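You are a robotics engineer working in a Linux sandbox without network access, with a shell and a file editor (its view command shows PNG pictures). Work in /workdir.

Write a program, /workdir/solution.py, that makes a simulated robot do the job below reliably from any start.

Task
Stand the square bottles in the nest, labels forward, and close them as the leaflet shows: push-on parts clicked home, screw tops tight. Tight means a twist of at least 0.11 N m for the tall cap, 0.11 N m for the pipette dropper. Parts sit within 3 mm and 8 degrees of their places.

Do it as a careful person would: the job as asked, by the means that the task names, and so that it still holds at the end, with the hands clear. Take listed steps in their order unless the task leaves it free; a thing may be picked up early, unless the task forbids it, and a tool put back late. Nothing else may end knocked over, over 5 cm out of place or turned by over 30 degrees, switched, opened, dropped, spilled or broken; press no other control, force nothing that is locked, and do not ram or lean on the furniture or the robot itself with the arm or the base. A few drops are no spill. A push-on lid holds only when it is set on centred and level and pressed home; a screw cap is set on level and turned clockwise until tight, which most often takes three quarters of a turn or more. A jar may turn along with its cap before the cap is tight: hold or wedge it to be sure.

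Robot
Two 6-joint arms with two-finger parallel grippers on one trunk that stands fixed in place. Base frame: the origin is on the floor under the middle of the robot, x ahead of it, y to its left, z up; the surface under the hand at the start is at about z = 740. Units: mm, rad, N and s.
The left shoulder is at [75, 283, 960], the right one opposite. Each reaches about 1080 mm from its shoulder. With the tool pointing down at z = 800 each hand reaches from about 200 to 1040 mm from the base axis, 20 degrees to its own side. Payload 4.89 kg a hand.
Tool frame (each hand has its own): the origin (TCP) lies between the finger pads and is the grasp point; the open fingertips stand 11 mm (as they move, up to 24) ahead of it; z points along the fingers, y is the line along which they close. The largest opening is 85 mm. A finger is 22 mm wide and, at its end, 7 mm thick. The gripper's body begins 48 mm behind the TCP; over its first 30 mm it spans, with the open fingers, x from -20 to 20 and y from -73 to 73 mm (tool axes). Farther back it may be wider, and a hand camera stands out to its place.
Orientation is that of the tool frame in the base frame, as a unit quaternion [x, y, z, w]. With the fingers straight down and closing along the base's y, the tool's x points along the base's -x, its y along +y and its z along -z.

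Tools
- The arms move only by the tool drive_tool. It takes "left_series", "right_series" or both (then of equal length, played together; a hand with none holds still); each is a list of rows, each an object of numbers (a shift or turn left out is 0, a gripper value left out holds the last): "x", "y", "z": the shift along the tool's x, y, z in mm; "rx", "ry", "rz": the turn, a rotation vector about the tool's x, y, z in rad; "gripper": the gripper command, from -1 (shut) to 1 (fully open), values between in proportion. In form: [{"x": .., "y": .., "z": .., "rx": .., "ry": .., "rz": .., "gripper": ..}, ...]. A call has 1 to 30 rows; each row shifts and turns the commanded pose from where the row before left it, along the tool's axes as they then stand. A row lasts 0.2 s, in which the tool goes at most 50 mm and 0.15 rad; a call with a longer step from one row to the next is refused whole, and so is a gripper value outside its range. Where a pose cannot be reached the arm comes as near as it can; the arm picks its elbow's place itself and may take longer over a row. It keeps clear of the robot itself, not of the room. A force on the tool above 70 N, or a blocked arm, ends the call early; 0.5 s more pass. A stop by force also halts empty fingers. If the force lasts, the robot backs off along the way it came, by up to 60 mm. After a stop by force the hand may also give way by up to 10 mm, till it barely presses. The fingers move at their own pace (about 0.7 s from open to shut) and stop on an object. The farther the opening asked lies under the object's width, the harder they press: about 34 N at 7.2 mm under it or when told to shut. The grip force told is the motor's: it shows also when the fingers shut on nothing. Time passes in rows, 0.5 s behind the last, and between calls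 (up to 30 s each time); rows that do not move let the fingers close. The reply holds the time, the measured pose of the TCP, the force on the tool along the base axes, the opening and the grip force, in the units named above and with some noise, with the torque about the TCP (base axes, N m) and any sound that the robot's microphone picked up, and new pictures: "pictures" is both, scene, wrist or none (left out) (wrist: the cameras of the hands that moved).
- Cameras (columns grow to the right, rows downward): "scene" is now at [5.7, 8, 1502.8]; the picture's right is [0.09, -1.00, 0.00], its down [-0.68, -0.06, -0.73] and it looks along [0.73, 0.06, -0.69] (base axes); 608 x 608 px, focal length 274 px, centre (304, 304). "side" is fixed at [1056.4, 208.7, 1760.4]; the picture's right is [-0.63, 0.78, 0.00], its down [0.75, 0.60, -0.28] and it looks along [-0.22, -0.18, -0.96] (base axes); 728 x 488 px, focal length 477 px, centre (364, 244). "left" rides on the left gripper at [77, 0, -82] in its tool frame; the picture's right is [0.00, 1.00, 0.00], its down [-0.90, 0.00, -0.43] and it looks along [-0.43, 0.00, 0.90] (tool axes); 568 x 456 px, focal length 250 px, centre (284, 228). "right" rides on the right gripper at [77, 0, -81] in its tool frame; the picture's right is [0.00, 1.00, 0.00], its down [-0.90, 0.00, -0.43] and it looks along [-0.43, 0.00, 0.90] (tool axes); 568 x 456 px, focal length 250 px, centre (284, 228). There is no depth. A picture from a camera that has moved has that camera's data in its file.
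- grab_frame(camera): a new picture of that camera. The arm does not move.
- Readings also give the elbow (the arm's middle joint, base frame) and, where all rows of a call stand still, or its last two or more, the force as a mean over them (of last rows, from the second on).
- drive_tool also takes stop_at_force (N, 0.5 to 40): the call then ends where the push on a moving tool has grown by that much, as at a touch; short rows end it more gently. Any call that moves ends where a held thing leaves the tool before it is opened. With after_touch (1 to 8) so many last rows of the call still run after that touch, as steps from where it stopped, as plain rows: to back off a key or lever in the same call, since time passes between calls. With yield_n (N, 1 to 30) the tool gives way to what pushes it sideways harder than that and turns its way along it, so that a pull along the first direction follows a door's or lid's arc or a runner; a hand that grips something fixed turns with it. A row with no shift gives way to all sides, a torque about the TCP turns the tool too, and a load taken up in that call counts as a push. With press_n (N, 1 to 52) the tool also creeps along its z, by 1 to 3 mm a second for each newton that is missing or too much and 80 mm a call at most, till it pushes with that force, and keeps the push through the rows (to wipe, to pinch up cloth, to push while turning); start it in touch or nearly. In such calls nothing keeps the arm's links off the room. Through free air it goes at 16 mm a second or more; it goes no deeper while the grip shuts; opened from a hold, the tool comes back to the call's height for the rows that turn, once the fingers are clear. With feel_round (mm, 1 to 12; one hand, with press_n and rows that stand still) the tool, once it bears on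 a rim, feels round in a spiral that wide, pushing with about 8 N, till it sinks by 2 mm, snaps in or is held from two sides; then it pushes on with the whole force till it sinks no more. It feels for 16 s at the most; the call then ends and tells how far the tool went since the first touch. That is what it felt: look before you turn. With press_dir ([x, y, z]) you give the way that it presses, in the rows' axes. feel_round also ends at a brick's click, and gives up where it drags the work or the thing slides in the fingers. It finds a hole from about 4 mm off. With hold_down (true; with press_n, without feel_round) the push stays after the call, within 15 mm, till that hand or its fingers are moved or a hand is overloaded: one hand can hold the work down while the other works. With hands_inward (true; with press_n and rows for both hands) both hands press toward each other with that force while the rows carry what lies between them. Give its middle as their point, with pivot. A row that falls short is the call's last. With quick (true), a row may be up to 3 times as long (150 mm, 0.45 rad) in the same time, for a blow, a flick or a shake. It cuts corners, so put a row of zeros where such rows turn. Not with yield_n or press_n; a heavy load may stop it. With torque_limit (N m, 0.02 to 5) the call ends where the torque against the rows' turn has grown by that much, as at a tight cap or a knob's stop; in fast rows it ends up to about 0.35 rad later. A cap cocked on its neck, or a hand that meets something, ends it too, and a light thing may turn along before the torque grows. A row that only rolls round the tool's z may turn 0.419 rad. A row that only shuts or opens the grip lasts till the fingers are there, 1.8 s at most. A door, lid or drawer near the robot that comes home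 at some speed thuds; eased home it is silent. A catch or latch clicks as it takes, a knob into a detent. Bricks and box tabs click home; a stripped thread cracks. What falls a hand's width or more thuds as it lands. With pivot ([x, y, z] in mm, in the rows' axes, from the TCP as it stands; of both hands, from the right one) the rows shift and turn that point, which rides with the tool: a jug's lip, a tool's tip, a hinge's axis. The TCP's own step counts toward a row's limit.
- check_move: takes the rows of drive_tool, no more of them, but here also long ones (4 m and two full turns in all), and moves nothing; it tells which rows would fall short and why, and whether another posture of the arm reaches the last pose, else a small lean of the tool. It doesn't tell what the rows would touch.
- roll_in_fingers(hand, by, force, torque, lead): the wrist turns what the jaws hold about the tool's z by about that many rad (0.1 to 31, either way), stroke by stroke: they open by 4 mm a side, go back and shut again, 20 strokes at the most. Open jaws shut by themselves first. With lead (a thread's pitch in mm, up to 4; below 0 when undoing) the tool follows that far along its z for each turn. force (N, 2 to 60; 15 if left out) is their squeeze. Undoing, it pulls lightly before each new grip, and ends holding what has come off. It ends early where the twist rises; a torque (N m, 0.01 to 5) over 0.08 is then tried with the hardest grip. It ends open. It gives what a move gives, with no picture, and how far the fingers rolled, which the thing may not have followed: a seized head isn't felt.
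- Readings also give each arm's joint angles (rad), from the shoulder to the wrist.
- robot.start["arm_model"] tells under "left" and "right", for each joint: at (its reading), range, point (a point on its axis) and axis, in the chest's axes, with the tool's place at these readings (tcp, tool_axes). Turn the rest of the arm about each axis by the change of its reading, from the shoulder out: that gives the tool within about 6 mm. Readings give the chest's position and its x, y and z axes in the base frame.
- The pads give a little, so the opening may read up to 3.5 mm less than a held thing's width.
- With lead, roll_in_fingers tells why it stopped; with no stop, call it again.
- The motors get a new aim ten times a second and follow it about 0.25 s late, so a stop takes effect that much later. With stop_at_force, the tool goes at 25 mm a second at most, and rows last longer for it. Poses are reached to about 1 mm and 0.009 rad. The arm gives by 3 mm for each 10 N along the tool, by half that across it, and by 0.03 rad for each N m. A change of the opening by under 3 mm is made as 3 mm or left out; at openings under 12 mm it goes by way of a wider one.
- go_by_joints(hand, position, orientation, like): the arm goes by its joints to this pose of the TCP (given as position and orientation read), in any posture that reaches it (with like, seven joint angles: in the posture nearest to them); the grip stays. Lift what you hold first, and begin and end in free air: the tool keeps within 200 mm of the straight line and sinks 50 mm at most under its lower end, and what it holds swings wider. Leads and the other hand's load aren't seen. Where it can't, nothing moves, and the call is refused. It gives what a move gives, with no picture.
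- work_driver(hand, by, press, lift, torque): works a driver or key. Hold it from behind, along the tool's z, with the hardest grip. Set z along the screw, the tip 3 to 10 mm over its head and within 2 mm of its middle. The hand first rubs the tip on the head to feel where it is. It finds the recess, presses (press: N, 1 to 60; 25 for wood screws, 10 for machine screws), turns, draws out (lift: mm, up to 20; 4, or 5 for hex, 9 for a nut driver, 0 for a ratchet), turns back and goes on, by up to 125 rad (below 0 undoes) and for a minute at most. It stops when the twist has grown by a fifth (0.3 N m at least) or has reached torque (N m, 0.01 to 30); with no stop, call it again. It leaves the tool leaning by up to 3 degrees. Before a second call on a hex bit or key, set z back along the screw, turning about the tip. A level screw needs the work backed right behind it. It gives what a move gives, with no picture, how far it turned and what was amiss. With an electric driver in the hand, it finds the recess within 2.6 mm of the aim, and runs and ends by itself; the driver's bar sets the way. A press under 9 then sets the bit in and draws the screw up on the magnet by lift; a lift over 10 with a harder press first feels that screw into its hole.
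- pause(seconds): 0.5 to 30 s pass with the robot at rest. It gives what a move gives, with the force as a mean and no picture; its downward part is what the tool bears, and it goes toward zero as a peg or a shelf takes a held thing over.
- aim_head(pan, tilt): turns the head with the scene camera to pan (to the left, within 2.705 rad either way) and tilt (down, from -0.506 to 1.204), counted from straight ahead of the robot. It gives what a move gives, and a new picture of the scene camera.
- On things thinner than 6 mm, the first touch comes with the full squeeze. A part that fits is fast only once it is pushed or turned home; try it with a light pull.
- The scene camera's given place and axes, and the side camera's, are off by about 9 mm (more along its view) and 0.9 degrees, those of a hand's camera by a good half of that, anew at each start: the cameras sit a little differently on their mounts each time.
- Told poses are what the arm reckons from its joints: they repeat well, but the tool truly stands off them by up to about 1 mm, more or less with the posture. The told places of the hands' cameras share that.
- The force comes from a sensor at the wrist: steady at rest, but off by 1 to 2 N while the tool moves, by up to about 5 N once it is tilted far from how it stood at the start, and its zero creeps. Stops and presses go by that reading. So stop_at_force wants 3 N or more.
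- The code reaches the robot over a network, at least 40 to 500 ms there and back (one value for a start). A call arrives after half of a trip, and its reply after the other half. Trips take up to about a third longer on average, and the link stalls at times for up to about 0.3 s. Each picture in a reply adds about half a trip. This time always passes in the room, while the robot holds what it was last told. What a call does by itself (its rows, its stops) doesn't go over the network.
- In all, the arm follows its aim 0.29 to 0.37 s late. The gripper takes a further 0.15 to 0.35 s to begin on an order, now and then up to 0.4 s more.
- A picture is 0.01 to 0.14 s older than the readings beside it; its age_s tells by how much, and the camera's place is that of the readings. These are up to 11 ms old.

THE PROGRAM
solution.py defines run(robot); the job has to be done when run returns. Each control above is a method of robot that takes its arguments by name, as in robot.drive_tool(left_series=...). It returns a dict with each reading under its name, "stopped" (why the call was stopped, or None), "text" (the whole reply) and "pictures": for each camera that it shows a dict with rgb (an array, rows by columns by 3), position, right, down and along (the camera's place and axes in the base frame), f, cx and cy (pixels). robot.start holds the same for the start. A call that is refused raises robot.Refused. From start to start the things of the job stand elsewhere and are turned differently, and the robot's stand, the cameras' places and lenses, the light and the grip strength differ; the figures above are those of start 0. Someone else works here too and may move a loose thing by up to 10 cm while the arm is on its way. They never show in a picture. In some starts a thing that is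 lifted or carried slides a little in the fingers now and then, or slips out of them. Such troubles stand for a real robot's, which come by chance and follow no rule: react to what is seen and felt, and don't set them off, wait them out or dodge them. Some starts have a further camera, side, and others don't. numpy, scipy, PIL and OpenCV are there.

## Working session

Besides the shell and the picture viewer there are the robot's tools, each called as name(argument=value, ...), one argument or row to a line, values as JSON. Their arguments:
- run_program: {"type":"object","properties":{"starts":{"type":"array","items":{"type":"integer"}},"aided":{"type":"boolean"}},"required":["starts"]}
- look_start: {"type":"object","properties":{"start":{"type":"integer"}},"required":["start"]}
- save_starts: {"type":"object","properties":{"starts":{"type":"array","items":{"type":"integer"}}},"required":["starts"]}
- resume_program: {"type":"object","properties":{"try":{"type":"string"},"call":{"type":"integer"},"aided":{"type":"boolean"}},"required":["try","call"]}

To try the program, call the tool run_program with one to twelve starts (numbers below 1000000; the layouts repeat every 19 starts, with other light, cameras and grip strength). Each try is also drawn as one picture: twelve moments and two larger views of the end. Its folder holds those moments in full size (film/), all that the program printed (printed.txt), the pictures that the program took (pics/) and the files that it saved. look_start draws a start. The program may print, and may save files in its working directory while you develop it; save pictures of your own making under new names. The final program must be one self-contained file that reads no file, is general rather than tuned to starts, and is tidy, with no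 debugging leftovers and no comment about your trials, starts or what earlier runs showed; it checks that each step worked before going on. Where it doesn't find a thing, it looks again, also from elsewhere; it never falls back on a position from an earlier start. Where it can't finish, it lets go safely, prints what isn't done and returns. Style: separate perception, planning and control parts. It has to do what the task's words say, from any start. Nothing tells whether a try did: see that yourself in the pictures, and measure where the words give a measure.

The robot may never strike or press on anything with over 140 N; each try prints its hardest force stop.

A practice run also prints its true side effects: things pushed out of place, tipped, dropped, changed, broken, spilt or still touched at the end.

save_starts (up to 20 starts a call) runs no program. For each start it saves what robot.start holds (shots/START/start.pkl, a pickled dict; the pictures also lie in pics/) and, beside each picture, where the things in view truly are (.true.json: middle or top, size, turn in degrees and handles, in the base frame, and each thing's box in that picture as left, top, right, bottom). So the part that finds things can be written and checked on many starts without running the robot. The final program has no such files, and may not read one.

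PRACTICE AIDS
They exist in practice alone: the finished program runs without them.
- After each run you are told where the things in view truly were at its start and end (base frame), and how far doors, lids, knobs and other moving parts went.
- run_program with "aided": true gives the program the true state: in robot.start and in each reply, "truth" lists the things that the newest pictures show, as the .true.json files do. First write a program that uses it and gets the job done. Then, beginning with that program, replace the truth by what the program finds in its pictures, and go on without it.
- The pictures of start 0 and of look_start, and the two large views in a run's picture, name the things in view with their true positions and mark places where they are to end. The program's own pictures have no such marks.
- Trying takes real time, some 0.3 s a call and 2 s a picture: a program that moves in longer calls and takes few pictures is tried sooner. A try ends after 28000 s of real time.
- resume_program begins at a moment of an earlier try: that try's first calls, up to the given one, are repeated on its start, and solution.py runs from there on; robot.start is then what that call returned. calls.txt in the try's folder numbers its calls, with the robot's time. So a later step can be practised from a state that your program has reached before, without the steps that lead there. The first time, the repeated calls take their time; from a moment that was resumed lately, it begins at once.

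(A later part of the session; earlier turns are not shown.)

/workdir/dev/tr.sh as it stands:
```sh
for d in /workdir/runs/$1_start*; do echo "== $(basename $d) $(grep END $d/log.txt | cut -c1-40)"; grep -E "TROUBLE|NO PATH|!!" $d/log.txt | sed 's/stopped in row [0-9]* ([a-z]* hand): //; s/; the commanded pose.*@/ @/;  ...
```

run_program(
  starts=[1014,1025,1033,1022,1007,1010,1011,1013,1015,1018,1020,1024],
  aided=true,
)

```text
start 1014: the program ran to its end; ended at 1354 s after 433 calls; force stops 0; side effects: none; picture: runs/034_start1014/film.png
truly, at the start (base frame, mm): amber square bottle middle [718.0, -176.0, 791.0], turned 5.0 degrees; blue square bottle middle [797.0, -194.0, 791.0], turned -97.0 degrees; green square bottle middle [595.0, -219.0, 791.0], turned -8.0 degrees; drip insert middle [848.0, 42.0, 751.0], turned 25.0 degrees; tall cap middle [679.0, 271.0, 764.0], turned -69.0 degrees; pour spout middle [829.0, 93.0, 752.0], turned -113.0 degrees; dust cap middle [520.0, 246.0, 748.0], turned -87.0 degrees; stapler arm middle [690.0, 558.0, 941.0], turned to -0.0 degrees (shut 0.0, open 9.0); stapler middle [690.0, 560.0, 916.0], turned -100.0 degrees; marker pen middle [450.0, 560.0, 909.0], turned -170.0 degrees; closure trial leaflet middle [812.0, 241.0, 835.0], turned 170.0 degrees; bottle nest middle [690.0, -10.0, 766.0], turned 90.0 degrees; closure trial board middle [670.0, -10.0, 770.0], turned 90.0 degrees; tape dispenser middle [900.0, 550.0, 936.0], turned -90.0 degrees; cheesecloth middle [620.0, -509.0, 768.0], its own corners [[636.0, -491.0, 749.0], [677.0, -401.0, 744.0], [644.0, -574.0, 770.0], [580.0, -658.0, 741.0]], 21% lying open
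truly, at the end (base frame, mm): amber square bottle middle [690.0, -85.0, 805.0], turned 87.0 degrees; blue square bottle middle [690.0, -10.0, 805.0], turned 91.0 degrees; green square bottle middle [690.0, 65.0, 805.0], turned 87.0 degrees; drip insert middle [690.0, -85.0, 851.0], turned -103.0 degrees; tall cap middle [690.0, -85.0, 851.0], turned 148.0 degrees; pour spout middle [690.0, -10.0, 862.0], turned 106.0 degrees; dust cap middle [690.0, -10.0, 887.0], turned -40.0 degrees; pipette dropper middle [690.0, 65.0, 832.0], turned 12.0 degrees; stapler arm middle [690.0, 558.0, 941.0], turned to -0.0 degrees (shut 0.0, open 9.0); marker pen middle [450.0, 560.0, 909.0], turned -170.0 degrees; stapler middle [690.0, 560.0, 916.0], turned -100.0 degrees; PACKED stamp middle [530.0, 780.0, 935.0], turned -90.0 degrees; ink pad middle [410.0, 750.0, 907.0], turned -90.0 degrees; cheesecloth middle [620.0, -509.0, 768.0], its own corners [[636.0, -491.0, 749.0], [677.0, -401.0, 744.0], [644.0, -574.0, 770.0], [580.0, -658.0, 741.0]], 21% lying open; tape dispenser middle [900.0, 550.0, 936.0], turned -90.0 degrees; closure trial leaflet middle [810.0, 239.0, 835.0], turned 170.0 degrees
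truly, parts that move: stapler arm turns from 0 (shut) to 9 (open) degrees: -0 at the start, -0 to -0 on the way, -0 at the end
All three bottles stand in the nest and are closed.

start 1025: the program ran to its end; ended at 1156 s after 368 calls; force stops 0; side effects: none; picture: runs/034_start1025/film.png
truly, at the start (base frame, mm): amber square bottle middle [796.0, -198.0, 791.0], turned -140.0 degrees; blue square bottle middle [785.0, -91.0, 791.0], turned -15.0 degrees; green square bottle middle [577.0, -189.0, 791.0], turned -112.0 degrees; drip insert middle [769.0, -3.0, 758.0], turned 36.0 degrees; tall cap middle [545.0, 372.0, 764.0], turned 140.0 degrees; pour spout middle [837.0, 184.0, 752.0], turned -50.0 degrees; dust cap middle [743.0, 288.0, 755.0], turned 9.0 degrees; pipette dropper middle [741.0, 417.0, 754.0], turned -157.0 degrees; cheesecloth middle [620.0, -409.0, 768.0], its own corners [[636.0, -391.0, 749.0], [677.0, -301.0, 744.0], [644.0, -474.0, 770.0], [580.0, -558.0, 741.0]], 21% lying open; stapler middle [690.0, 660.0, 916.0], turned -100.0 degrees; stapler arm middle [690.0, 658.0, 941.0], turned to -0.0 degrees (shut 0.0, open 9.0); marker pen middle [450.0, 660.0, 909.0], turned -170.0 degrees; closure trial leaflet middle [408.0, -32.0, 873.0], turned 90.0 degrees; bottle nest middle [690.0, 90.0, 766.0], turned 90.0 degrees; closure trial board middle [670.0, 90.0, 770.0], turned 90.0 degrees
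truly, at the end (base frame, mm): amber square bottle middle [690.0, 15.0, 805.0], turned 89.0 degrees; blue square bottle middle [690.0, 89.0, 805.0], turned 89.0 degrees; green square bottle middle [690.0, 165.0, 805.0], turned 88.0 degrees; drip insert middle [690.0, 15.0, 851.0], turned -121.0 degrees; tall cap middle [690.0, 15.0, 851.0], turned 18.0 degrees; pour spout middle [690.0, 89.0, 862.0], turned 71.0 degrees; dust cap middle [690.0, 89.0, 887.0], turned 76.0 degrees; pipette dropper middle [690.0, 165.0, 832.0], turned 118.0 degrees; stapler arm middle [690.0, 658.0, 941.0], turned to -0.0 degrees (shut 0.0, open 9.0); stapler middle [690.0, 660.0, 916.0], turned -100.0 degrees; marker pen middle [450.0, 660.0, 909.0], turned -170.0 degrees; cheesecloth middle [620.0, -409.0, 768.0], its own corners [[636.0, -391.0, 749.0], [677.0, -301.0, 744.0], [644.0, -474.0, 770.0], [580.0, -558.0, 741.0]], 21% lying open; tape dispenser middle [900.0, 650.0, 936.0], turned -90.0 degrees
truly, parts that move: stapler arm turns from 0 (shut) to 9 (open) degrees: -0 at the start, -0 to -0 on the way, -0 at the end
All three bottles stand in the nest and are closed.

start 1033: the program ran to its end; ended at 1450 s after 439 calls; force stops 0; side effects: none; picture: runs/034_start1033/film.png
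truly, at the start (base frame, mm): amber square bottle middle [718.0, -176.0, 791.0], turned 5.0 degrees; blue square bottle middle [797.0, -194.0, 791.0], turned -97.0 degrees; green square bottle middle [595.0, -219.0, 791.0], turned -8.0 degrees; drip insert middle [848.0, 42.0, 751.0], turned 25.0 degrees; pour spout middle [829.0, 93.0, 752.0], turned -113.0 degrees; dust cap middle [520.0, 246.0, 748.0], turned -87.0 degrees; stapler arm middle [690.0, 558.0, 941.0], turned to -0.0 degrees (shut 0.0, open 9.0); stapler middle [690.0, 560.0, 916.0], turned -100.0 degrees; closure trial leaflet middle [812.0, 241.0, 835.0], turned 170.0 degrees; tape dispenser middle [900.0, 550.0, 936.0], turned -90.0 degrees; marker pen middle [450.0, 560.0, 909.0], turned -170.0 degrees; bottle nest middle [690.0, -10.0, 766.0], turned 90.0 degrees; closure trial board middle [670.0, -10.0, 770.0], turned 90.0 degrees
truly, at the end (base frame, mm): amber square bottle middle [690.0, -85.0, 805.0], turned 89.0 degrees; blue square bottle middle [691.0, -9.0, 805.0], turned 90.0 degrees; green square bottle middle [690.0, 65.0, 805.0], turned 90.0 degrees; drip insert middle [690.0, -85.0, 851.0], turned -25.0 degrees; tall cap middle [690.0, -85.0, 851.0], turned 149.0 degrees; pour spout middle [691.0, -9.0, 862.0], turned 125.0 degrees; dust cap middle [691.0, -9.0, 887.0], turned -46.0 degrees; pipette dropper middle [690.0, 65.0, 832.0], turned 45.0 degrees; stapler arm middle [690.0, 558.0, 941.0], turned to -0.0 degrees (shut 0.0, open 9.0); marker pen middle [450.0, 560.0, 909.0], turned -170.0 degrees; stapler middle [690.0, 560.0, 916.0], turned -100.0 degrees; PACKED stamp middle [530.0, 780.0, 935.0], turned -90.0 degrees; ink pad middle [410.0, 750.0, 907.0], turned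 -90.0 degrees; cheesecloth middle [620.0, -509.0, 768.0], its own corners [[636.0, -491.0, 749.0], [677.0, -401.0, 744.0], [644.0, -574.0, 770.0], [580.0, -658.0, 741.0]], 21% lying open; tape dispenser middle [900.0, 550.0, 936.0], turned -90.0 degrees; closure trial leaflet middle [812.0, 242.0, 836.0], turned 170.0 degrees
truly, parts that move: stapler arm turns from 0 (shut) to 9 (open) degrees: -0 at the start, -0 to -0 on the way, -0 at the end
All three bottles stand in the nest and are closed.

start 1022: the program ran to its end; ended at 1828 s after 578 calls; force stops 0; side effects: none; picture: runs/034_start1022/film.png
truly, at the start (base frame, mm): amber square bottle middle [661.0, -451.0, 760.0], turned -114.0 degrees; blue square bottle middle [791.0, -373.0, 791.0], turned -130.0 degrees; green square bottle middle [606.0, -313.0, 791.0], turned -71.0 degrees; tall cap middle [610.0, 210.0, 764.0], turned 60.0 degrees; pour spout middle [897.0, -224.0, 753.0], turned -31.0 degrees; closure trial leaflet middle [797.0, 211.0, 820.0], turned -174.0 degrees; stapler middle [690.0, 510.0, 916.0], turned -100.0 degrees; stapler arm middle [690.0, 508.0, 941.0], turned to -0.0 degrees (shut 0.0, open 9.0); marker pen middle [450.0, 510.0, 909.0], turned -170.0 degrees; bottle nest middle [690.0, -60.0, 766.0], turned 90.0 degrees; closure trial board middle [670.0, -60.0, 770.0], turned 90.0 degrees; tape dispenser middle [900.0, 500.0, 936.0], turned -90.0 degrees
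truly, at the end (base frame, mm): amber square bottle middle [690.0, -135.0, 805.0], turned 88.0 degrees; blue square bottle middle [691.0, -60.0, 805.0], turned 90.0 degrees; green square bottle middle [690.0, 15.0, 805.0], turned 91.0 degrees; tall cap middle [690.0, -135.0, 851.0], turned -51.0 degrees; pour spout middle [691.0, -60.0, 862.0], turned 11.0 degrees; dust cap middle [691.0, -60.0, 887.0], turned -79.0 degrees; pipette dropper middle [690.0, 15.0, 832.0], turned 122.0 degrees; stapler arm middle [690.0, 508.0, 941.0], turned to -0.0 degrees (shut 0.0, open 9.0); marker pen middle [450.0, 510.0, 909.0], turned -170.0 degrees; stapler middle [690.0, 510.0, 916.0], turned -100.0 degrees; PACKED stamp middle [530.0, 730.0, 935.0], turned -90.0 degrees; ink pad middle [410.0, 700.0, 907.0], turned -90.0 degrees; cheesecloth middle [620.0, -559.0, 767.0], its own corners [[636.0, -541.0, 749.0], [680.0, -454.0, 741.0], [643.0, -624.0, 769.0], [579.0, -708.0, 741.0]], 21% lying open; tape dispenser middle [900.0, 500.0, 936.0], turned -90.0 degrees; packing slip middle [830.0, 770.0, 900.0], turned -90.0 degrees
truly, parts that move: stapler arm turns from 0 (shut) to 9 (open) degrees: -0 at the start, -0 to -0 on the way, -0 at the end
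All three bottles stand in the nest and are closed.

start 1007: the program ran to its end; ended at 1271 s after 383 calls; force stops 0; side effects: none; picture: runs/034_start1007/film.png
truly, at the start (base frame, mm): amber square bottle middle [811.0, -212.0, 791.0], turned 176.0 degrees; blue square bottle middle [895.0, -218.0, 791.0], turned -27.0 degrees; green square bottle middle [713.0, -23.0, 791.0], turned 64.0 degrees; drip insert middle [922.0, -74.0, 749.0], turned -24.0 degrees; tall cap middle [935.0, 196.0, 754.0], turned 90.0 degrees; pour spout middle [925.0, 31.0, 752.0], turned -76.0 degrees; dust cap middle [682.0, 297.0, 755.0], turned 11.0 degrees; pipette dropper middle [685.0, 173.0, 762.0], turned 56.0 degrees; closure trial leaflet middle [496.0, -95.0, 873.0], turned 94.0 degrees; marker pen middle [550.0, 560.0, 909.0], turned -170.0 degrees; stapler arm middle [790.0, 558.0, 941.0], turned to -0.0 degrees (shut 0.0, open 9.0); stapler middle [790.0, 560.0, 916.0], turned -100.0 degrees; cheesecloth middle [720.0, -509.0, 768.0], its own corners [[736.0, -491.0, 749.0], [777.0, -401.0, 744.0], [744.0, -574.0, 770.0], [680.0, -658.0, 741.0]], 21% lying open; bottle nest middle [790.0, -10.0, 766.0], turned 90.0 degrees; closure trial board middle [770.0, -10.0, 770.0], turned 90.0 degrees
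truly, at the end (base frame, mm): amber square bottle middle [790.0, -85.0, 805.0], turned 88.0 degrees; blue square bottle middle [791.0, -11.0, 805.0], turned 90.0 degrees; green square bottle middle [790.0, 65.0, 805.0], turned 92.0 degrees; drip insert middle [790.0, -85.0, 851.0], turned 174.0 degrees; tall cap middle [790.0, -85.0, 851.0], turned -3.0 degrees; pour spout middle [791.0, -11.0, 862.0], turned -131.0 degrees; dust cap middle [791.0, -11.0, 887.0], turned -58.0 degrees; pipette dropper middle [790.0, 65.0, 832.0], turned -44.0 degrees; marker pen middle [550.0, 560.0, 909.0], turned -170.0 degrees; stapler arm middle [790.0, 558.0, 941.0], turned to -0.0 degrees (shut 0.0, open 9.0); stapler middle [790.0, 560.0, 916.0], turned -100.0 degrees; ink pad middle [510.0, 750.0, 907.0], turned -90.0 degrees; PACKED stamp middle [630.0, 780.0, 935.0], turned -90.0 degrees; cheesecloth middle [720.0, -509.0, 768.0], its own corners [[736.0, -491.0, 749.0], [777.0, -401.0, 744.0], [744.0, -574.0, 770.0], [680.0, -658.0, 741.0]], 21% lying open
truly, parts that move: stapler arm turns from 0 (shut) to 9 (open) degrees: -0 at the start, -0 to -0 on the way, -0 at the end
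All three bottles stand in the nest and are closed.

start 1010: the program ran to its end; ended at 1275 s after 394 calls; force stops 0; side effects: none; picture: runs/034_start1010/film.png
truly, at the start (base frame, mm): amber square bottle middle [879.0, -193.0, 791.0], turned 20.0 degrees; blue square bottle middle [814.0, -157.0, 791.0], turned -147.0 degrees; green square bottle middle [676.0, -18.0, 791.0], turned 91.0 degrees; drip insert middle [924.0, -9.0, 749.0], turned -178.0 degrees; tall cap middle [816.0, 264.0, 764.0], turned -130.0 degrees; pour spout middle [940.0, 46.0, 752.0], turned -88.0 degrees; dust cap middle [652.0, 213.0, 755.0], turned 165.0 degrees; pipette dropper middle [628.0, 306.0, 763.0], turned 49.0 degrees; closure trial leaflet middle [499.0, -4.0, 873.0], turned 90.0 degrees; stapler middle [790.0, 610.0, 916.0], turned -100.0 degrees; stapler arm middle [790.0, 608.0, 941.0], turned to -0.0 degrees (shut 0.0, open 9.0); bottle nest middle [790.0, 40.0, 766.0], turned 90.0 degrees; marker pen middle [550.0, 610.0, 909.0], turned -170.0 degrees; closure trial board middle [770.0, 40.0, 770.0], turned 90.0 degrees; cheesecloth middle [720.0, -459.0, 768.0], its own corners [[736.0, -441.0, 749.0], [777.0, -351.0, 744.0], [744.0, -524.0, 770.0], [680.0, -608.0, 741.0]], 21% lying open; tape dispenser middle [1000.0, 600.0, 936.0], turned -90.0 degrees
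truly, at the end (base frame, mm): amber square bottle middle [790.0, -35.0, 805.0], turned 88.0 degrees; blue square bottle middle [791.0, 39.0, 805.0], turned 91.0 degrees; green square bottle middle [790.0, 115.0, 805.0], turned 92.0 degrees; drip insert middle [790.0, -35.0, 851.0], turned -112.0 degrees; tall cap middle [790.0, -35.0, 851.0], turned 122.0 degrees; pour spout middle [791.0, 39.0, 862.0], turned 86.0 degrees; dust cap middle [791.0, 39.0, 887.0], turned 93.0 degrees; pipette dropper middle [790.0, 115.0, 832.0], turned 152.0 degrees; marker pen middle [550.0, 610.0, 909.0], turned -170.0 degrees; stapler arm middle [790.0, 608.0, 941.0], turned to -0.0 degrees (shut 0.0, open 9.0); stapler middle [790.0, 610.0, 916.0], turned -100.0 degrees; ink pad middle [510.0, 800.0, 907.0], turned -90.0 degrees; PACKED stamp middle [630.0, 830.0, 935.0], turned -90.0 degrees; cheesecloth middle [720.0, -459.0, 768.0], its own corners [[736.0, -441.0, 749.0], [777.0, -351.0, 744.0], [744.0, -524.0, 770.0], [680.0, -608.0, 741.0]], 21% lying open
truly, parts that move: stapler arm turns from 0 (shut) to 9 (open) degrees: -0 at the start, -0 to -0 on the way, -0 at the end
All three bottles stand in the nest and are closed.

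start 1011: the program ran to its end; ended at 1205 s after 363 calls; force stops 0; side effects: none; picture: runs/034_start1011/film.png
truly, at the start (base frame, mm): amber square bottle middle [849.0, -263.0, 791.0], turned -112.0 degrees; blue square bottle middle [762.0, -230.0, 791.0], turned -156.0 degrees; green square bottle middle [644.0, -239.0, 791.0], turned 95.0 degrees; drip insert middle [892.0, 110.0, 750.0], turned -141.0 degrees; tall cap middle [853.0, 279.0, 764.0], turned 86.0 degrees; pour spout middle [784.0, 139.0, 761.0], turned -100.0 degrees; dust cap middle [697.0, 219.0, 755.0], turned -24.0 degrees; pipette dropper middle [580.0, 266.0, 762.0], turned -20.0 degrees; stapler middle [740.0, 560.0, 916.0], turned -100.0 degrees; stapler arm middle [740.0, 558.0, 941.0], turned to -0.0 degrees (shut 0.0, open 9.0); marker pen middle [500.0, 560.0, 909.0], turned -170.0 degrees; bottle nest middle [740.0, -10.0, 766.0], turned 90.0 degrees; closure trial leaflet middle [443.0, -36.0, 873.0], turned 89.0 degrees; closure trial board middle [720.0, -10.0, 770.0], turned 90.0 degrees; cheesecloth middle [670.0, -509.0, 768.0], its own corners [[686.0, -491.0, 749.0], [727.0, -401.0, 744.0], [694.0, -574.0, 770.0], [630.0, -658.0, 741.0]], 21% lying open; tape dispenser middle [950.0, 550.0, 936.0], turned -90.0 degrees
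truly, at the end (base frame, mm): amber square bottle middle [740.0, -85.0, 805.0], turned 88.0 degrees; blue square bottle middle [740.0, -11.0, 805.0], turned 90.0 degrees; green square bottle middle [740.0, 65.0, 805.0], turned 92.0 degrees; drip insert middle [740.0, -85.0, 851.0], turned -154.0 degrees; tall cap middle [740.0, -85.0, 851.0], turned -36.0 degrees; pour spout middle [740.0, -11.0, 862.0], turned -129.0 degrees; dust cap middle [740.0, -11.0, 887.0], turned -55.0 degrees; pipette dropper middle [740.0, 65.0, 832.0], turned 122.0 degrees; marker pen middle [500.0, 560.0, 909.0], turned -170.0 degrees; stapler arm middle [740.0, 558.0, 941.0], turned to -0.0 degrees (shut 0.0, open 9.0); stapler middle [740.0, 560.0, 916.0], turned -100.0 degrees; PACKED stamp middle [580.0, 780.0, 935.0], turned -90.0 degrees; ink pad middle [460.0, 750.0, 907.0], turned -90.0 degrees; cheesecloth middle [670.0, -509.0, 768.0], its own corners [[686.0, -491.0, 749.0], [727.0, -401.0, 744.0], [694.0, -574.0, 770.0], [630.0, -658.0, 741.0]], 21% lying open; tape dispenser middle [950.0, 550.0, 936.0], turned -90.0 degrees
truly, parts that move: stapler arm turns from 0 (shut) to 9 (open) degrees: -0 at the start, -0 to -0 on the way, -0 at the end
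All three bottles stand in the nest and are closed.

start 1013: the program ran to its end; ended at 1547 s after 472 calls; force stops 0; side effects: none; picture: runs/034_start1013/film.png
truly, at the start (base frame, mm): amber square bottle middle [844.0, -358.0, 791.0], turned -61.0 degrees; blue square bottle middle [838.0, -271.0, 791.0], turned 28.0 degrees; green square bottle middle [618.0, -117.0, 791.0], turned 26.0 degrees; drip insert middle [889.0, -102.0, 750.0], turned 43.0 degrees; tall cap middle [833.0, 203.0, 764.0], turned 46.0 degrees; pour spout middle [823.0, -110.0, 760.0], turned 120.0 degrees; dust cap middle [846.0, 247.0, 755.0], turned 79.0 degrees; pipette dropper middle [658.0, 246.0, 763.0], turned -109.0 degrees; marker pen middle [500.0, 510.0, 909.0], turned -170.0 degrees; bottle nest middle [740.0, -60.0, 766.0], turned 90.0 degrees; closure trial board middle [720.0, -60.0, 770.0], turned 90.0 degrees; stapler arm middle [740.0, 508.0, 941.0], turned to -0.0 degrees (shut 0.0, open 9.0); stapler middle [740.0, 510.0, 916.0], turned -100.0 degrees; cheesecloth middle [670.0, -559.0, 768.0], its own corners [[686.0, -541.0, 749.0], [727.0, -451.0, 744.0], [694.0, -624.0, 770.0], [630.0, -708.0, 741.0]], 21% lying open; closure trial leaflet middle [446.0, -25.0, 873.0], turned 91.0 degrees
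truly, at the end (base frame, mm): amber square bottle middle [740.0, -135.0, 805.0], turned 87.0 degrees; blue square bottle middle [740.0, -60.0, 805.0], turned 90.0 degrees; green square bottle middle [740.0, 15.0, 805.0], turned 91.0 degrees; drip insert middle [740.0, -135.0, 851.0], turned 160.0 degrees; tall cap middle [740.0, -135.0, 851.0], turned -76.0 degrees; pour spout middle [740.0, -60.0, 862.0], turned -152.0 degrees; dust cap middle [740.0, -60.0, 887.0], turned -64.0 degrees; pipette dropper middle [740.0, 15.0, 832.0], turned -44.0 degrees; marker pen middle [500.0, 510.0, 909.0], turned -170.0 degrees; stapler arm middle [740.0, 508.0, 941.0], turned to -0.0 degrees (shut 0.0, open 9.0); stapler middle [740.0, 510.0, 916.0], turned -100.0 degrees; PACKED stamp middle [580.0, 730.0, 935.0], turned -90.0 degrees; ink pad middle [460.0, 700.0, 907.0], turned -90.0 degrees; cheesecloth middle [670.0, -559.0, 768.0], its own corners [[686.0, -541.0, 749.0], [727.0, -451.0, 744.0], [694.0, -624.0, 770.0], [630.0, -708.0, 741.0]], 21% lying open; tape dispenser middle [950.0, 500.0, 936.0], turned -90.0 degrees
truly, parts that move: stapler arm turns from 0 (shut) to 9 (open) degrees: -0 at the start, -0 to -0 on the way, -0 at the end
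All three bottles stand in the nest and are closed.

start 1015: the program ran to its end; ended at 1692 s after 515 calls; force stops 0; side effects: none; picture: runs/034_start1015/film.png
truly, at the start (base frame, mm): amber square bottle middle [902.0, -337.0, 758.0], turned 99.0 degrees; blue square bottle middle [782.0, -257.0, 791.0], turned -54.0 degrees; green square bottle middle [708.0, -162.0, 791.0], turned 171.0 degrees; drip insert middle [952.0, 32.0, 758.0], turned 43.0 degrees; tall cap middle [683.0, 201.0, 764.0], turned 154.0 degrees; pour spout middle [951.0, 111.0, 760.0], turned 126.0 degrees; dust cap middle [765.0, 230.0, 755.0], turned 50.0 degrees; pipette dropper middle [807.0, 351.0, 763.0], turned -2.0 degrees; closure trial leaflet middle [548.0, -10.0, 873.0], turned 91.0 degrees; marker pen middle [600.0, 610.0, 909.0], turned -170.0 degrees; closure trial board middle [820.0, 40.0, 770.0], turned 90.0 degrees; bottle nest middle [840.0, 40.0, 766.0], turned 90.0 degrees
truly, at the end (base frame, mm): amber square bottle middle [840.0, -35.0, 805.0], turned 88.0 degrees; blue square bottle middle [841.0, 40.0, 805.0], turned 90.0 degrees; green square bottle middle [840.0, 115.0, 805.0], turned 88.0 degrees; drip insert middle [840.0, -35.0, 851.0], turned 76.0 degrees; tall cap middle [840.0, -35.0, 851.0], turned 92.0 degrees; pour spout middle [841.0, 40.0, 862.0], turned 77.0 degrees; dust cap middle [841.0, 40.0, 887.0], turned 92.0 degrees; pipette dropper middle [840.0, 115.0, 832.0], turned -168.0 degrees; marker pen middle [600.0, 610.0, 909.0], turned -170.0 degrees; stapler arm middle [840.0, 608.0, 941.0], turned to -0.0 degrees (shut 0.0, open 9.0); ink pad middle [560.0, 800.0, 907.0], turned -90.0 degrees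; stapler middle [840.0, 610.0, 916.0], turned -100.0 degrees; PACKED stamp middle [680.0, 830.0, 935.0], turned -90.0 degrees; cheesecloth middle [770.0, -459.0, 768.0], its own corners [[786.0, -441.0, 749.0], [827.0, -351.0, 744.0], [794.0, -524.0, 770.0], [730.0, -608.0, 741.0]], 21% lying open
truly, parts that move: stapler arm turns from 0 (shut) to 9 (open) degrees: -0 at the start, -0 to -0 on the way, -0 at the end
All three bottles stand in the nest and are closed.

start 1018: the program ran to its end; ended at 1391 s after 455 calls; force stops 0; side effects: none; picture: runs/034_start1018/film.png
truly, at the start (base frame, mm): amber square bottle middle [703.0, -489.0, 764.0], turned -180.0 degrees; blue square bottle middle [957.0, -373.0, 758.0], turned -172.0 degrees; green square bottle middle [713.0, -121.0, 791.0], turned -85.0 degrees; drip insert middle [872.0, -75.0, 759.0], turned -148.0 degrees; tall cap middle [703.0, 183.0, 764.0], turned -169.0 degrees; pour spout middle [900.0, -24.0, 760.0], turned -133.0 degrees; dust cap middle [889.0, 95.0, 755.0], turned 36.0 degrees; pipette dropper middle [805.0, 186.0, 762.0], turned -70.0 degrees; closure trial leaflet middle [505.0, -181.0, 873.0], turned 93.0 degrees; marker pen middle [550.0, 460.0, 909.0], turned -170.0 degrees; stapler middle [790.0, 460.0, 916.0], turned -100.0 degrees; stapler arm middle [790.0, 458.0, 941.0], turned to -0.0 degrees (shut 0.0, open 9.0); cheesecloth middle [719.0, -610.0, 766.0], its own corners [[736.0, -591.0, 749.0], [787.0, -509.0, 745.0], [742.0, -675.0, 769.0], [679.0, -758.0, 741.0]], 21% lying open
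truly, at the end (base frame, mm): amber square bottle middle [791.0, -185.0, 805.0], turned 89.0 degrees; blue square bottle middle [791.0, -110.0, 805.0], turned 90.0 degrees; green square bottle middle [790.0, -35.0, 805.0], turned 92.0 degrees; drip insert middle [791.0, -185.0, 851.0], turned -131.0 degrees; tall cap middle [791.0, -185.0, 851.0], turned 70.0 degrees; pour spout middle [791.0, -110.0, 862.0], turned 52.0 degrees; dust cap middle [791.0, -110.0, 887.0], turned -99.0 degrees; pipette dropper middle [790.0, -35.0, 832.0], turned -14.0 degrees; marker pen middle [550.0, 460.0, 909.0], turned -170.0 degrees; ink pad middle [510.0, 650.0, 907.0], turned -90.0 degrees; PACKED stamp middle [630.0, 680.0, 935.0], turned -90.0 degrees; stapler arm middle [790.0, 458.0, 941.0], turned to -0.0 degrees (shut 0.0, open 9.0); stapler middle [790.0, 460.0, 916.0], turned -100.0 degrees; cheesecloth middle [719.0, -610.0, 767.0], its own corners [[736.0, -591.0, 749.0], [787.0, -509.0, 745.0], [742.0, -675.0, 769.0], [679.0, -758.0, 741.0]], 21% lying open
truly, parts that move: stapler arm turns from 0 (shut) to 9 (open) degrees: -0 at the start, -0 to -0 on the way, -0 at the end
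All three bottles stand in the nest and are closed.

start 1020: the program ran to its end; ended at 1351 s after 418 calls; force stops 0; side effects: none; picture: runs/034_start1020/film.png
truly, at the start (base frame, mm): amber square bottle middle [766.0, -256.0, 791.0], turned 71.0 degrees; blue square bottle middle [963.0, -76.0, 758.0], turned -65.0 degrees; green square bottle middle [756.0, -152.0, 791.0], turned 164.0 degrees; drip insert middle [903.0, 2.0, 758.0], turned 113.0 degrees; tall cap middle [755.0, 359.0, 764.0], turned 170.0 degrees; pour spout middle [889.0, 186.0, 760.0], turned -115.0 degrees; dust cap middle [712.0, 220.0, 755.0], turned -49.0 degrees; pipette dropper middle [880.0, 234.0, 763.0], turned 78.0 degrees; closure trial leaflet middle [507.0, 62.0, 873.0], turned 87.0 degrees; cheesecloth middle [720.0, -459.0, 768.0], its own corners [[736.0, -441.0, 749.0], [777.0, -351.0, 744.0], [744.0, -524.0, 770.0], [680.0, -608.0, 741.0]], 21% lying open; marker pen middle [550.0, 610.0, 909.0], turned -170.0 degrees; bottle nest middle [790.0, 40.0, 766.0], turned 90.0 degrees; closure trial board middle [770.0, 40.0, 770.0], turned 90.0 degrees; stapler middle [790.0, 610.0, 916.0], turned -100.0 degrees; stapler arm middle [790.0, 608.0, 941.0], turned to -0.0 degrees (shut 0.0, open 9.0)
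truly, at the end (base frame, mm): amber square bottle middle [790.0, -35.0, 805.0], turned 88.0 degrees; blue square bottle middle [791.0, 40.0, 805.0], turned 90.0 degrees; green square bottle middle [790.0, 115.0, 805.0], turned 92.0 degrees; drip insert middle [790.0, -35.0, 851.0], turned -138.0 degrees; tall cap middle [790.0, -35.0, 851.0], turned -176.0 degrees; pour spout middle [791.0, 40.0, 862.0], turned -119.0 degrees; dust cap middle [791.0, 40.0, 887.0], turned 52.0 degrees; pipette dropper middle [790.0, 115.0, 832.0], turned 121.0 degrees; marker pen middle [550.0, 610.0, 909.0], turned -170.0 degrees; stapler arm middle [790.0, 608.0, 941.0], turned to -0.0 degrees (shut 0.0, open 9.0); stapler middle [790.0, 610.0, 916.0], turned -100.0 degrees; PACKED stamp middle [630.0, 830.0, 935.0], turned -90.0 degrees; cheesecloth middle [720.0, -459.0, 768.0], its own corners [[736.0, -441.0, 749.0], [777.0, -351.0, 744.0], [744.0, -524.0, 770.0], [680.0, -608.0, 741.0]], 21% lying open
truly, parts that move: stapler arm turns from 0 (shut) to 9 (open) degrees: -0 at the start, -0 to -0 on the way, -0 at the end
All three bottles stand in the nest and are closed.

start 1024: the program ran to its end; ended at 1318 s after 397 calls; force stops 0; side effects: none; picture: runs/034_start1024/film.png
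truly, at the start (base frame, mm): amber square bottle middle [919.0, -183.0, 758.0], turned -177.0 degrees; blue square bottle middle [797.0, -336.0, 791.0], turned 114.0 degrees; green square bottle middle [622.0, 19.0, 791.0], turned -118.0 degrees; drip insert middle [813.0, -40.0, 759.0], turned 30.0 degrees; tall cap middle [778.0, 234.0, 764.0], turned -80.0 degrees; pour spout middle [894.0, -106.0, 752.0], turned 142.0 degrees; dust cap middle [681.0, 256.0, 755.0], turned 82.0 degrees; pipette dropper middle [578.0, 235.0, 754.0], turned 110.0 degrees; marker pen middle [500.0, 510.0, 909.0], turned -170.0 degrees; closure trial leaflet middle [448.0, -98.0, 873.0], turned 86.0 degrees; stapler arm middle [740.0, 508.0, 941.0], turned to -0.0 degrees (shut 0.0, open 9.0); stapler middle [740.0, 510.0, 916.0], turned -100.0 degrees; bottle nest middle [740.0, -60.0, 766.0], turned 90.0 degrees; closure trial board middle [720.0, -60.0, 770.0], turned 90.0 degrees; tape dispenser middle [950.0, 500.0, 936.0], turned -90.0 degrees; ink pad middle [460.0, 700.0, 907.0], turned -90.0 degrees
truly, at the end (base frame, mm): amber square bottle middle [740.0, -135.0, 805.0], turned 89.0 degrees; blue square bottle middle [741.0, -60.0, 805.0], turned 90.0 degrees; green square bottle middle [740.0, 15.0, 805.0], turned 88.0 degrees; drip insert middle [740.0, -135.0, 851.0], turned 176.0 degrees; tall cap middle [740.0, -135.0, 851.0], turned 158.0 degrees; pour spout middle [741.0, -60.0, 862.0], turned 106.0 degrees; dust cap middle [741.0, -60.0, 887.0], turned 41.0 degrees; pipette dropper middle [740.0, 15.0, 832.0], turned 117.0 degrees; marker pen middle [500.0, 510.0, 909.0], turned -170.0 degrees; stapler arm middle [740.0, 508.0, 941.0], turned to -0.0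 degrees (shut 0.0, open 9.0); stapler middle [740.0, 510.0, 916.0], turned -100.0 degrees; PACKED stamp middle [580.0, 730.0, 935.0], turned -90.0 degrees; ink pad middle [460.0, 700.0, 907.0], turned -90.0 degrees; cheesecloth middle [670.0, -559.0, 768.0], its own corners [[686.0, -541.0, 749.0], [727.0, -451.0, 744.0], [694.0, -624.0, 770.0], [630.0, -708.0, 741.0]], 21% lying open; tape dispenser middle [950.0, 500.0, 936.0], turned -90.0 degrees
truly, parts that move: stapler arm turns from 0 (shut) to 9 (open) degrees: -0 at the start, -0 to -0 on the way, -0 at the end
All three bottles stand in the nest and are closed.
```

```bash
cd /workdir; bash dev/tr.sh 034; grep -h "screw \[" runs/034_*/log.txt | sed 's/.*fingers rolled/rolled/' | cut -c1-90 | sort | awk '{print $2,$4,$NF}' | tr '\n' ';'
```

```text
== 034_start1007 #383 END real 1177 cpu 87 {}
== 034_start1010 #394 END real 1167 cpu 86 {}
== 034_start1011 #363 END real 1154 cpu 91 {}
  #128 TROUBLE it is no longer where it was @ ['take', 'pick']
== 034_start1013 #472 END real 1433 cpu 117 {}
  #107 !! the held thing left the tool; the commanded pose is now the measured one
  #107 TROUBLE the held thing left the tool @ ['set_in', '_carry_to', 'reach', 'go', 'follow']
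  #204 TROUBLE it sits askew in the fingers @ ['set_in', '_replan'] x2
  #241 TROUBLE it sits askew in the fingers @ ['_replan']
== 034_start1014 #433 END real 1356 cpu 131 {}
  #226 NO PATH left
== 034_start1015 #515 END real 1575 cpu 124 {}
  #341 !! the held thing left the tool; the commanded pose is now the measured one
  #341 TROUBLE the held thing left the tool @ ['set_in', '_carry_to', 'reach', 'go', 'follow']
  #371 TROUBLE it sits askew in the fingers @ ['set_in', '_replan'] x3
== 034_start1018 #455 END real 1300 cpu 108 {}
  #395 TROUBLE it sits askew in the fingers @ ['set_in', '_replan']
  #395 TROUBLE it sits askew in the fingers @ ['_replan']
== 034_start1020 #418 END real 1251 cpu 93 {}
  #289 TROUBLE it is no longer where it was @ ['take', 'pick']
== 034_start1022 #578 END real 1789 cpu 138 {}
  #206 TROUBLE it sits askew in the fingers @ ['set_in', '_replan']
== 034_start1024 #397 END real 1275 cpu 104 {}
== 034_start1025 #368 END real 1106 cpu 90 {}
  #305 TROUBLE it sits askew in the fingers @ ['set_in', '_replan']
== 034_start1033 #439 END real 1430 cpu 128 {}
  #174 NO PATH left
7.732 5 for;7.784 5 for;7.802 5 for;7.854 5 for;7.871 5 for;7.906 5 for;7.941 5 for;8.011 5 for;8.046 5 for;8.063 5 for;8.063 5 for;8.081 5 for;8.098 5 for;8.098 5 for;8.098 5 for;8.116 5 for;8.116 5 for;8.133 5 for;8.151 5 for;8.186 5 for;8.186 5 for;8.203 5 for;8.255 5 for;8.273 5 for;
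```

```bash
cd /workdir && cat dev/build.py; python3 dev/build.py final; wc solution.py; grep -n "trace\|as trouble" solution.py; cat src/a_geometry.py | sed -n 28,200p
```

```text
import sys,glob,re
files=sorted(glob.glob('/workdir/src/*.py'))
body='\n\n'.join(open(f).read().rstrip('\n')+'\n' for f in files)
clean=''.join(l for l in body.splitlines(True) if not l.lstrip().startswith('trace('))
open('/workdir/dev/sol.py','w').write(body+'\n\ndef trace(*a): pass\n')
if sys.argv[1:]==['final']: open('/workdir/solution.py','w').write(clean)
elif sys.argv[1:]!=['-']:
    open('/workdir/solution.py','w').write(body+''.join('\n\n'+open(f).read() for f in sys.argv[1:]))
  2498  15805 129607 solution.py
2191:        except Trouble as trouble:
2316:        """Retraces as much of the way as the hand has come."""
2360:        except Trouble as trouble:
2377:        except Trouble as trouble:
2382:        except Trouble as trouble:
2395:            except Trouble as trouble:
2426:            except Trouble as trouble:
2493:            except Trouble as trouble:

def length(v):
    return np.linalg.norm(v, axis=-1)


def unit(v):
    v = np.asarray(v, float)
    return v / np.maximum(length(v), 1e-12)[..., None]


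def spin(axis, degrees):
    """Rotation matrices about an axis."""
    return Rotation.from_rotvec(np.radians(degrees)[..., None] * np.asarray(axis, float)).as_matrix()


def heading(degrees):
    """Level unit vectors."""
    a = np.radians(degrees)
    return np.stack([np.cos(a), np.sin(a), 0 * a], -1)


def angle_between(a, b):
    return np.degrees(np.arccos(np.clip((unit(a) * unit(b)).sum(-1), -1, 1)))


def frame(rotation=np.eye(3), at=(0, 0, 0)):
    rotation, at = np.asarray(rotation, float), np.asarray(at, float)
    pose = np.zeros(np.broadcast_shapes(rotation.shape[:-2], at.shape[:-1]) + (4, 4))
    pose[..., :3, :3], pose[..., :3, 3], pose[..., 3, 3] = rotation, at, 1
    return pose


def axes_from(z, x_hint):
    """Rotations with the given z axis, whose x axis lies as near as it can to the hint."""
    z = unit(z)
    y = unit(np.cross(z, x_hint))
    return np.stack(np.broadcast_arrays(np.cross(y, z), y, z), -1)


def inverse(pose):
    rotation = np.swapaxes(pose[..., :3, :3], -1, -2)
    return frame(rotation, -(rotation @ pose[..., :3, 3:])[..., 0])


def carry(pose, points):
    """Points given in a frame (or in each of a stack of frames), in the outer frame."""
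    points = np.asarray(points, float)
    if pose.ndim == 2:
        return points @ pose[:3, :3].T + pose[:3, 3]
    return points @ np.swapaxes(pose[:, :3, :3], 1, 2) + pose[:, None, :3, 3]


def shifted(pose, by):
    return frame(pose[..., :3, :3], pose[..., :3, 3] + by)


def backed(pose, by):
    """A tool pose drawn back along its fingers."""
    return shifted(pose, -by * pose[..., :3, 2])


def turned_about(pose, point, rotation):
    return frame(rotation, point - rotation @ point) @ pose


def turn_between(a, b):
    """The rotation vector from pose a to pose b, in a's axes."""
    return Rotation.from_matrix(np.swapaxes(a[..., :3, :3], -1, -2) @ b[..., :3, :3]).as_rotvec()


def distance_between(a, b):
    """How far apart two poses are, a radian counting as 60 mm."""
    return length((a - b)[..., :3, 3]) + 60 * length(turn_between(a, b))


def blend(a, b, shares):
    """Poses on the straight way from a to b."""
    shares = np.asarray(shares, float)[:, None]
    rotation = a[:3, :3] @ Rotation.from_rotvec(shares * turn_between(a, b)).as_matrix()
    return frame(rotation, a[:3, 3] + shares * (b[:3, 3] - a[:3, 3]))


def grid(*values):
    """All combinations of the values, one array for each argument."""
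    return [g.ravel() for g in np.meshgrid(*values, indexing="ij")]


def corner_distance(a, b):
    """Signed distance to the quadrant in which both a and b are negative."""
    return np.hypot(np.maximum(a, 0), np.maximum(b, 0)) + np.minimum(np.maximum(a, b), 0)


@dataclass
class Solid:
    """A box whose edges along z are rounded; fully rounded, it is a cylinder."""
    pose: np.ndarray
    half: tuple
    corner: float = 0.0

    @staticmethod
    def between(low, high, corner=0.0):
        low, high = np.array(low, float), np.array(high, float)
        return Solid(frame(at=(low + high) / 2), tuple(abs(high - low) / 2), corner)

    def placed(self, pose):
        return Solid(pose @ self.pose, self.half, self.corner)

    def grown(self, by):
        return Solid(self.pose, tuple(h + by for h in self.half), self.corner + by)

    def distance(self, points):
        q = np.abs((points - self.pose[:3, 3]) @ self.pose[:3, :3]) - self.half
        return corner_distance(corner_distance(q[..., 0] + self.corner, q[..., 1] + self.corner) - self.corner,
                               q[..., 2])

    def blocks(self, points, eye):
        """Whether the solid lies in the line from each point to the eye."""
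        start = (points - self.pose[:3, 3]) @ self.pose[:3, :3]
        way = (eye - points) @ self.pose[:3, :3] + 1e-9
        ends = (-start + np.multiply.outer([-1, 1], self.half)[:, None]) / way
        first, last = np.maximum(ends.min(0).max(-1), 0), np.minimum(ends.max(0).min(-1), 1)
        hit = first < last
        if self.corner > 3 and hit.any():
            shares = np.linspace(first[hit], last[hit], 9)[..., None]
            start = np.broadcast_to(start, way.shape)
            hit[hit] = self.distance(carry(self.pose, start[hit] + shares * way[hit])).min(0) < 1e-6
        return hit
```

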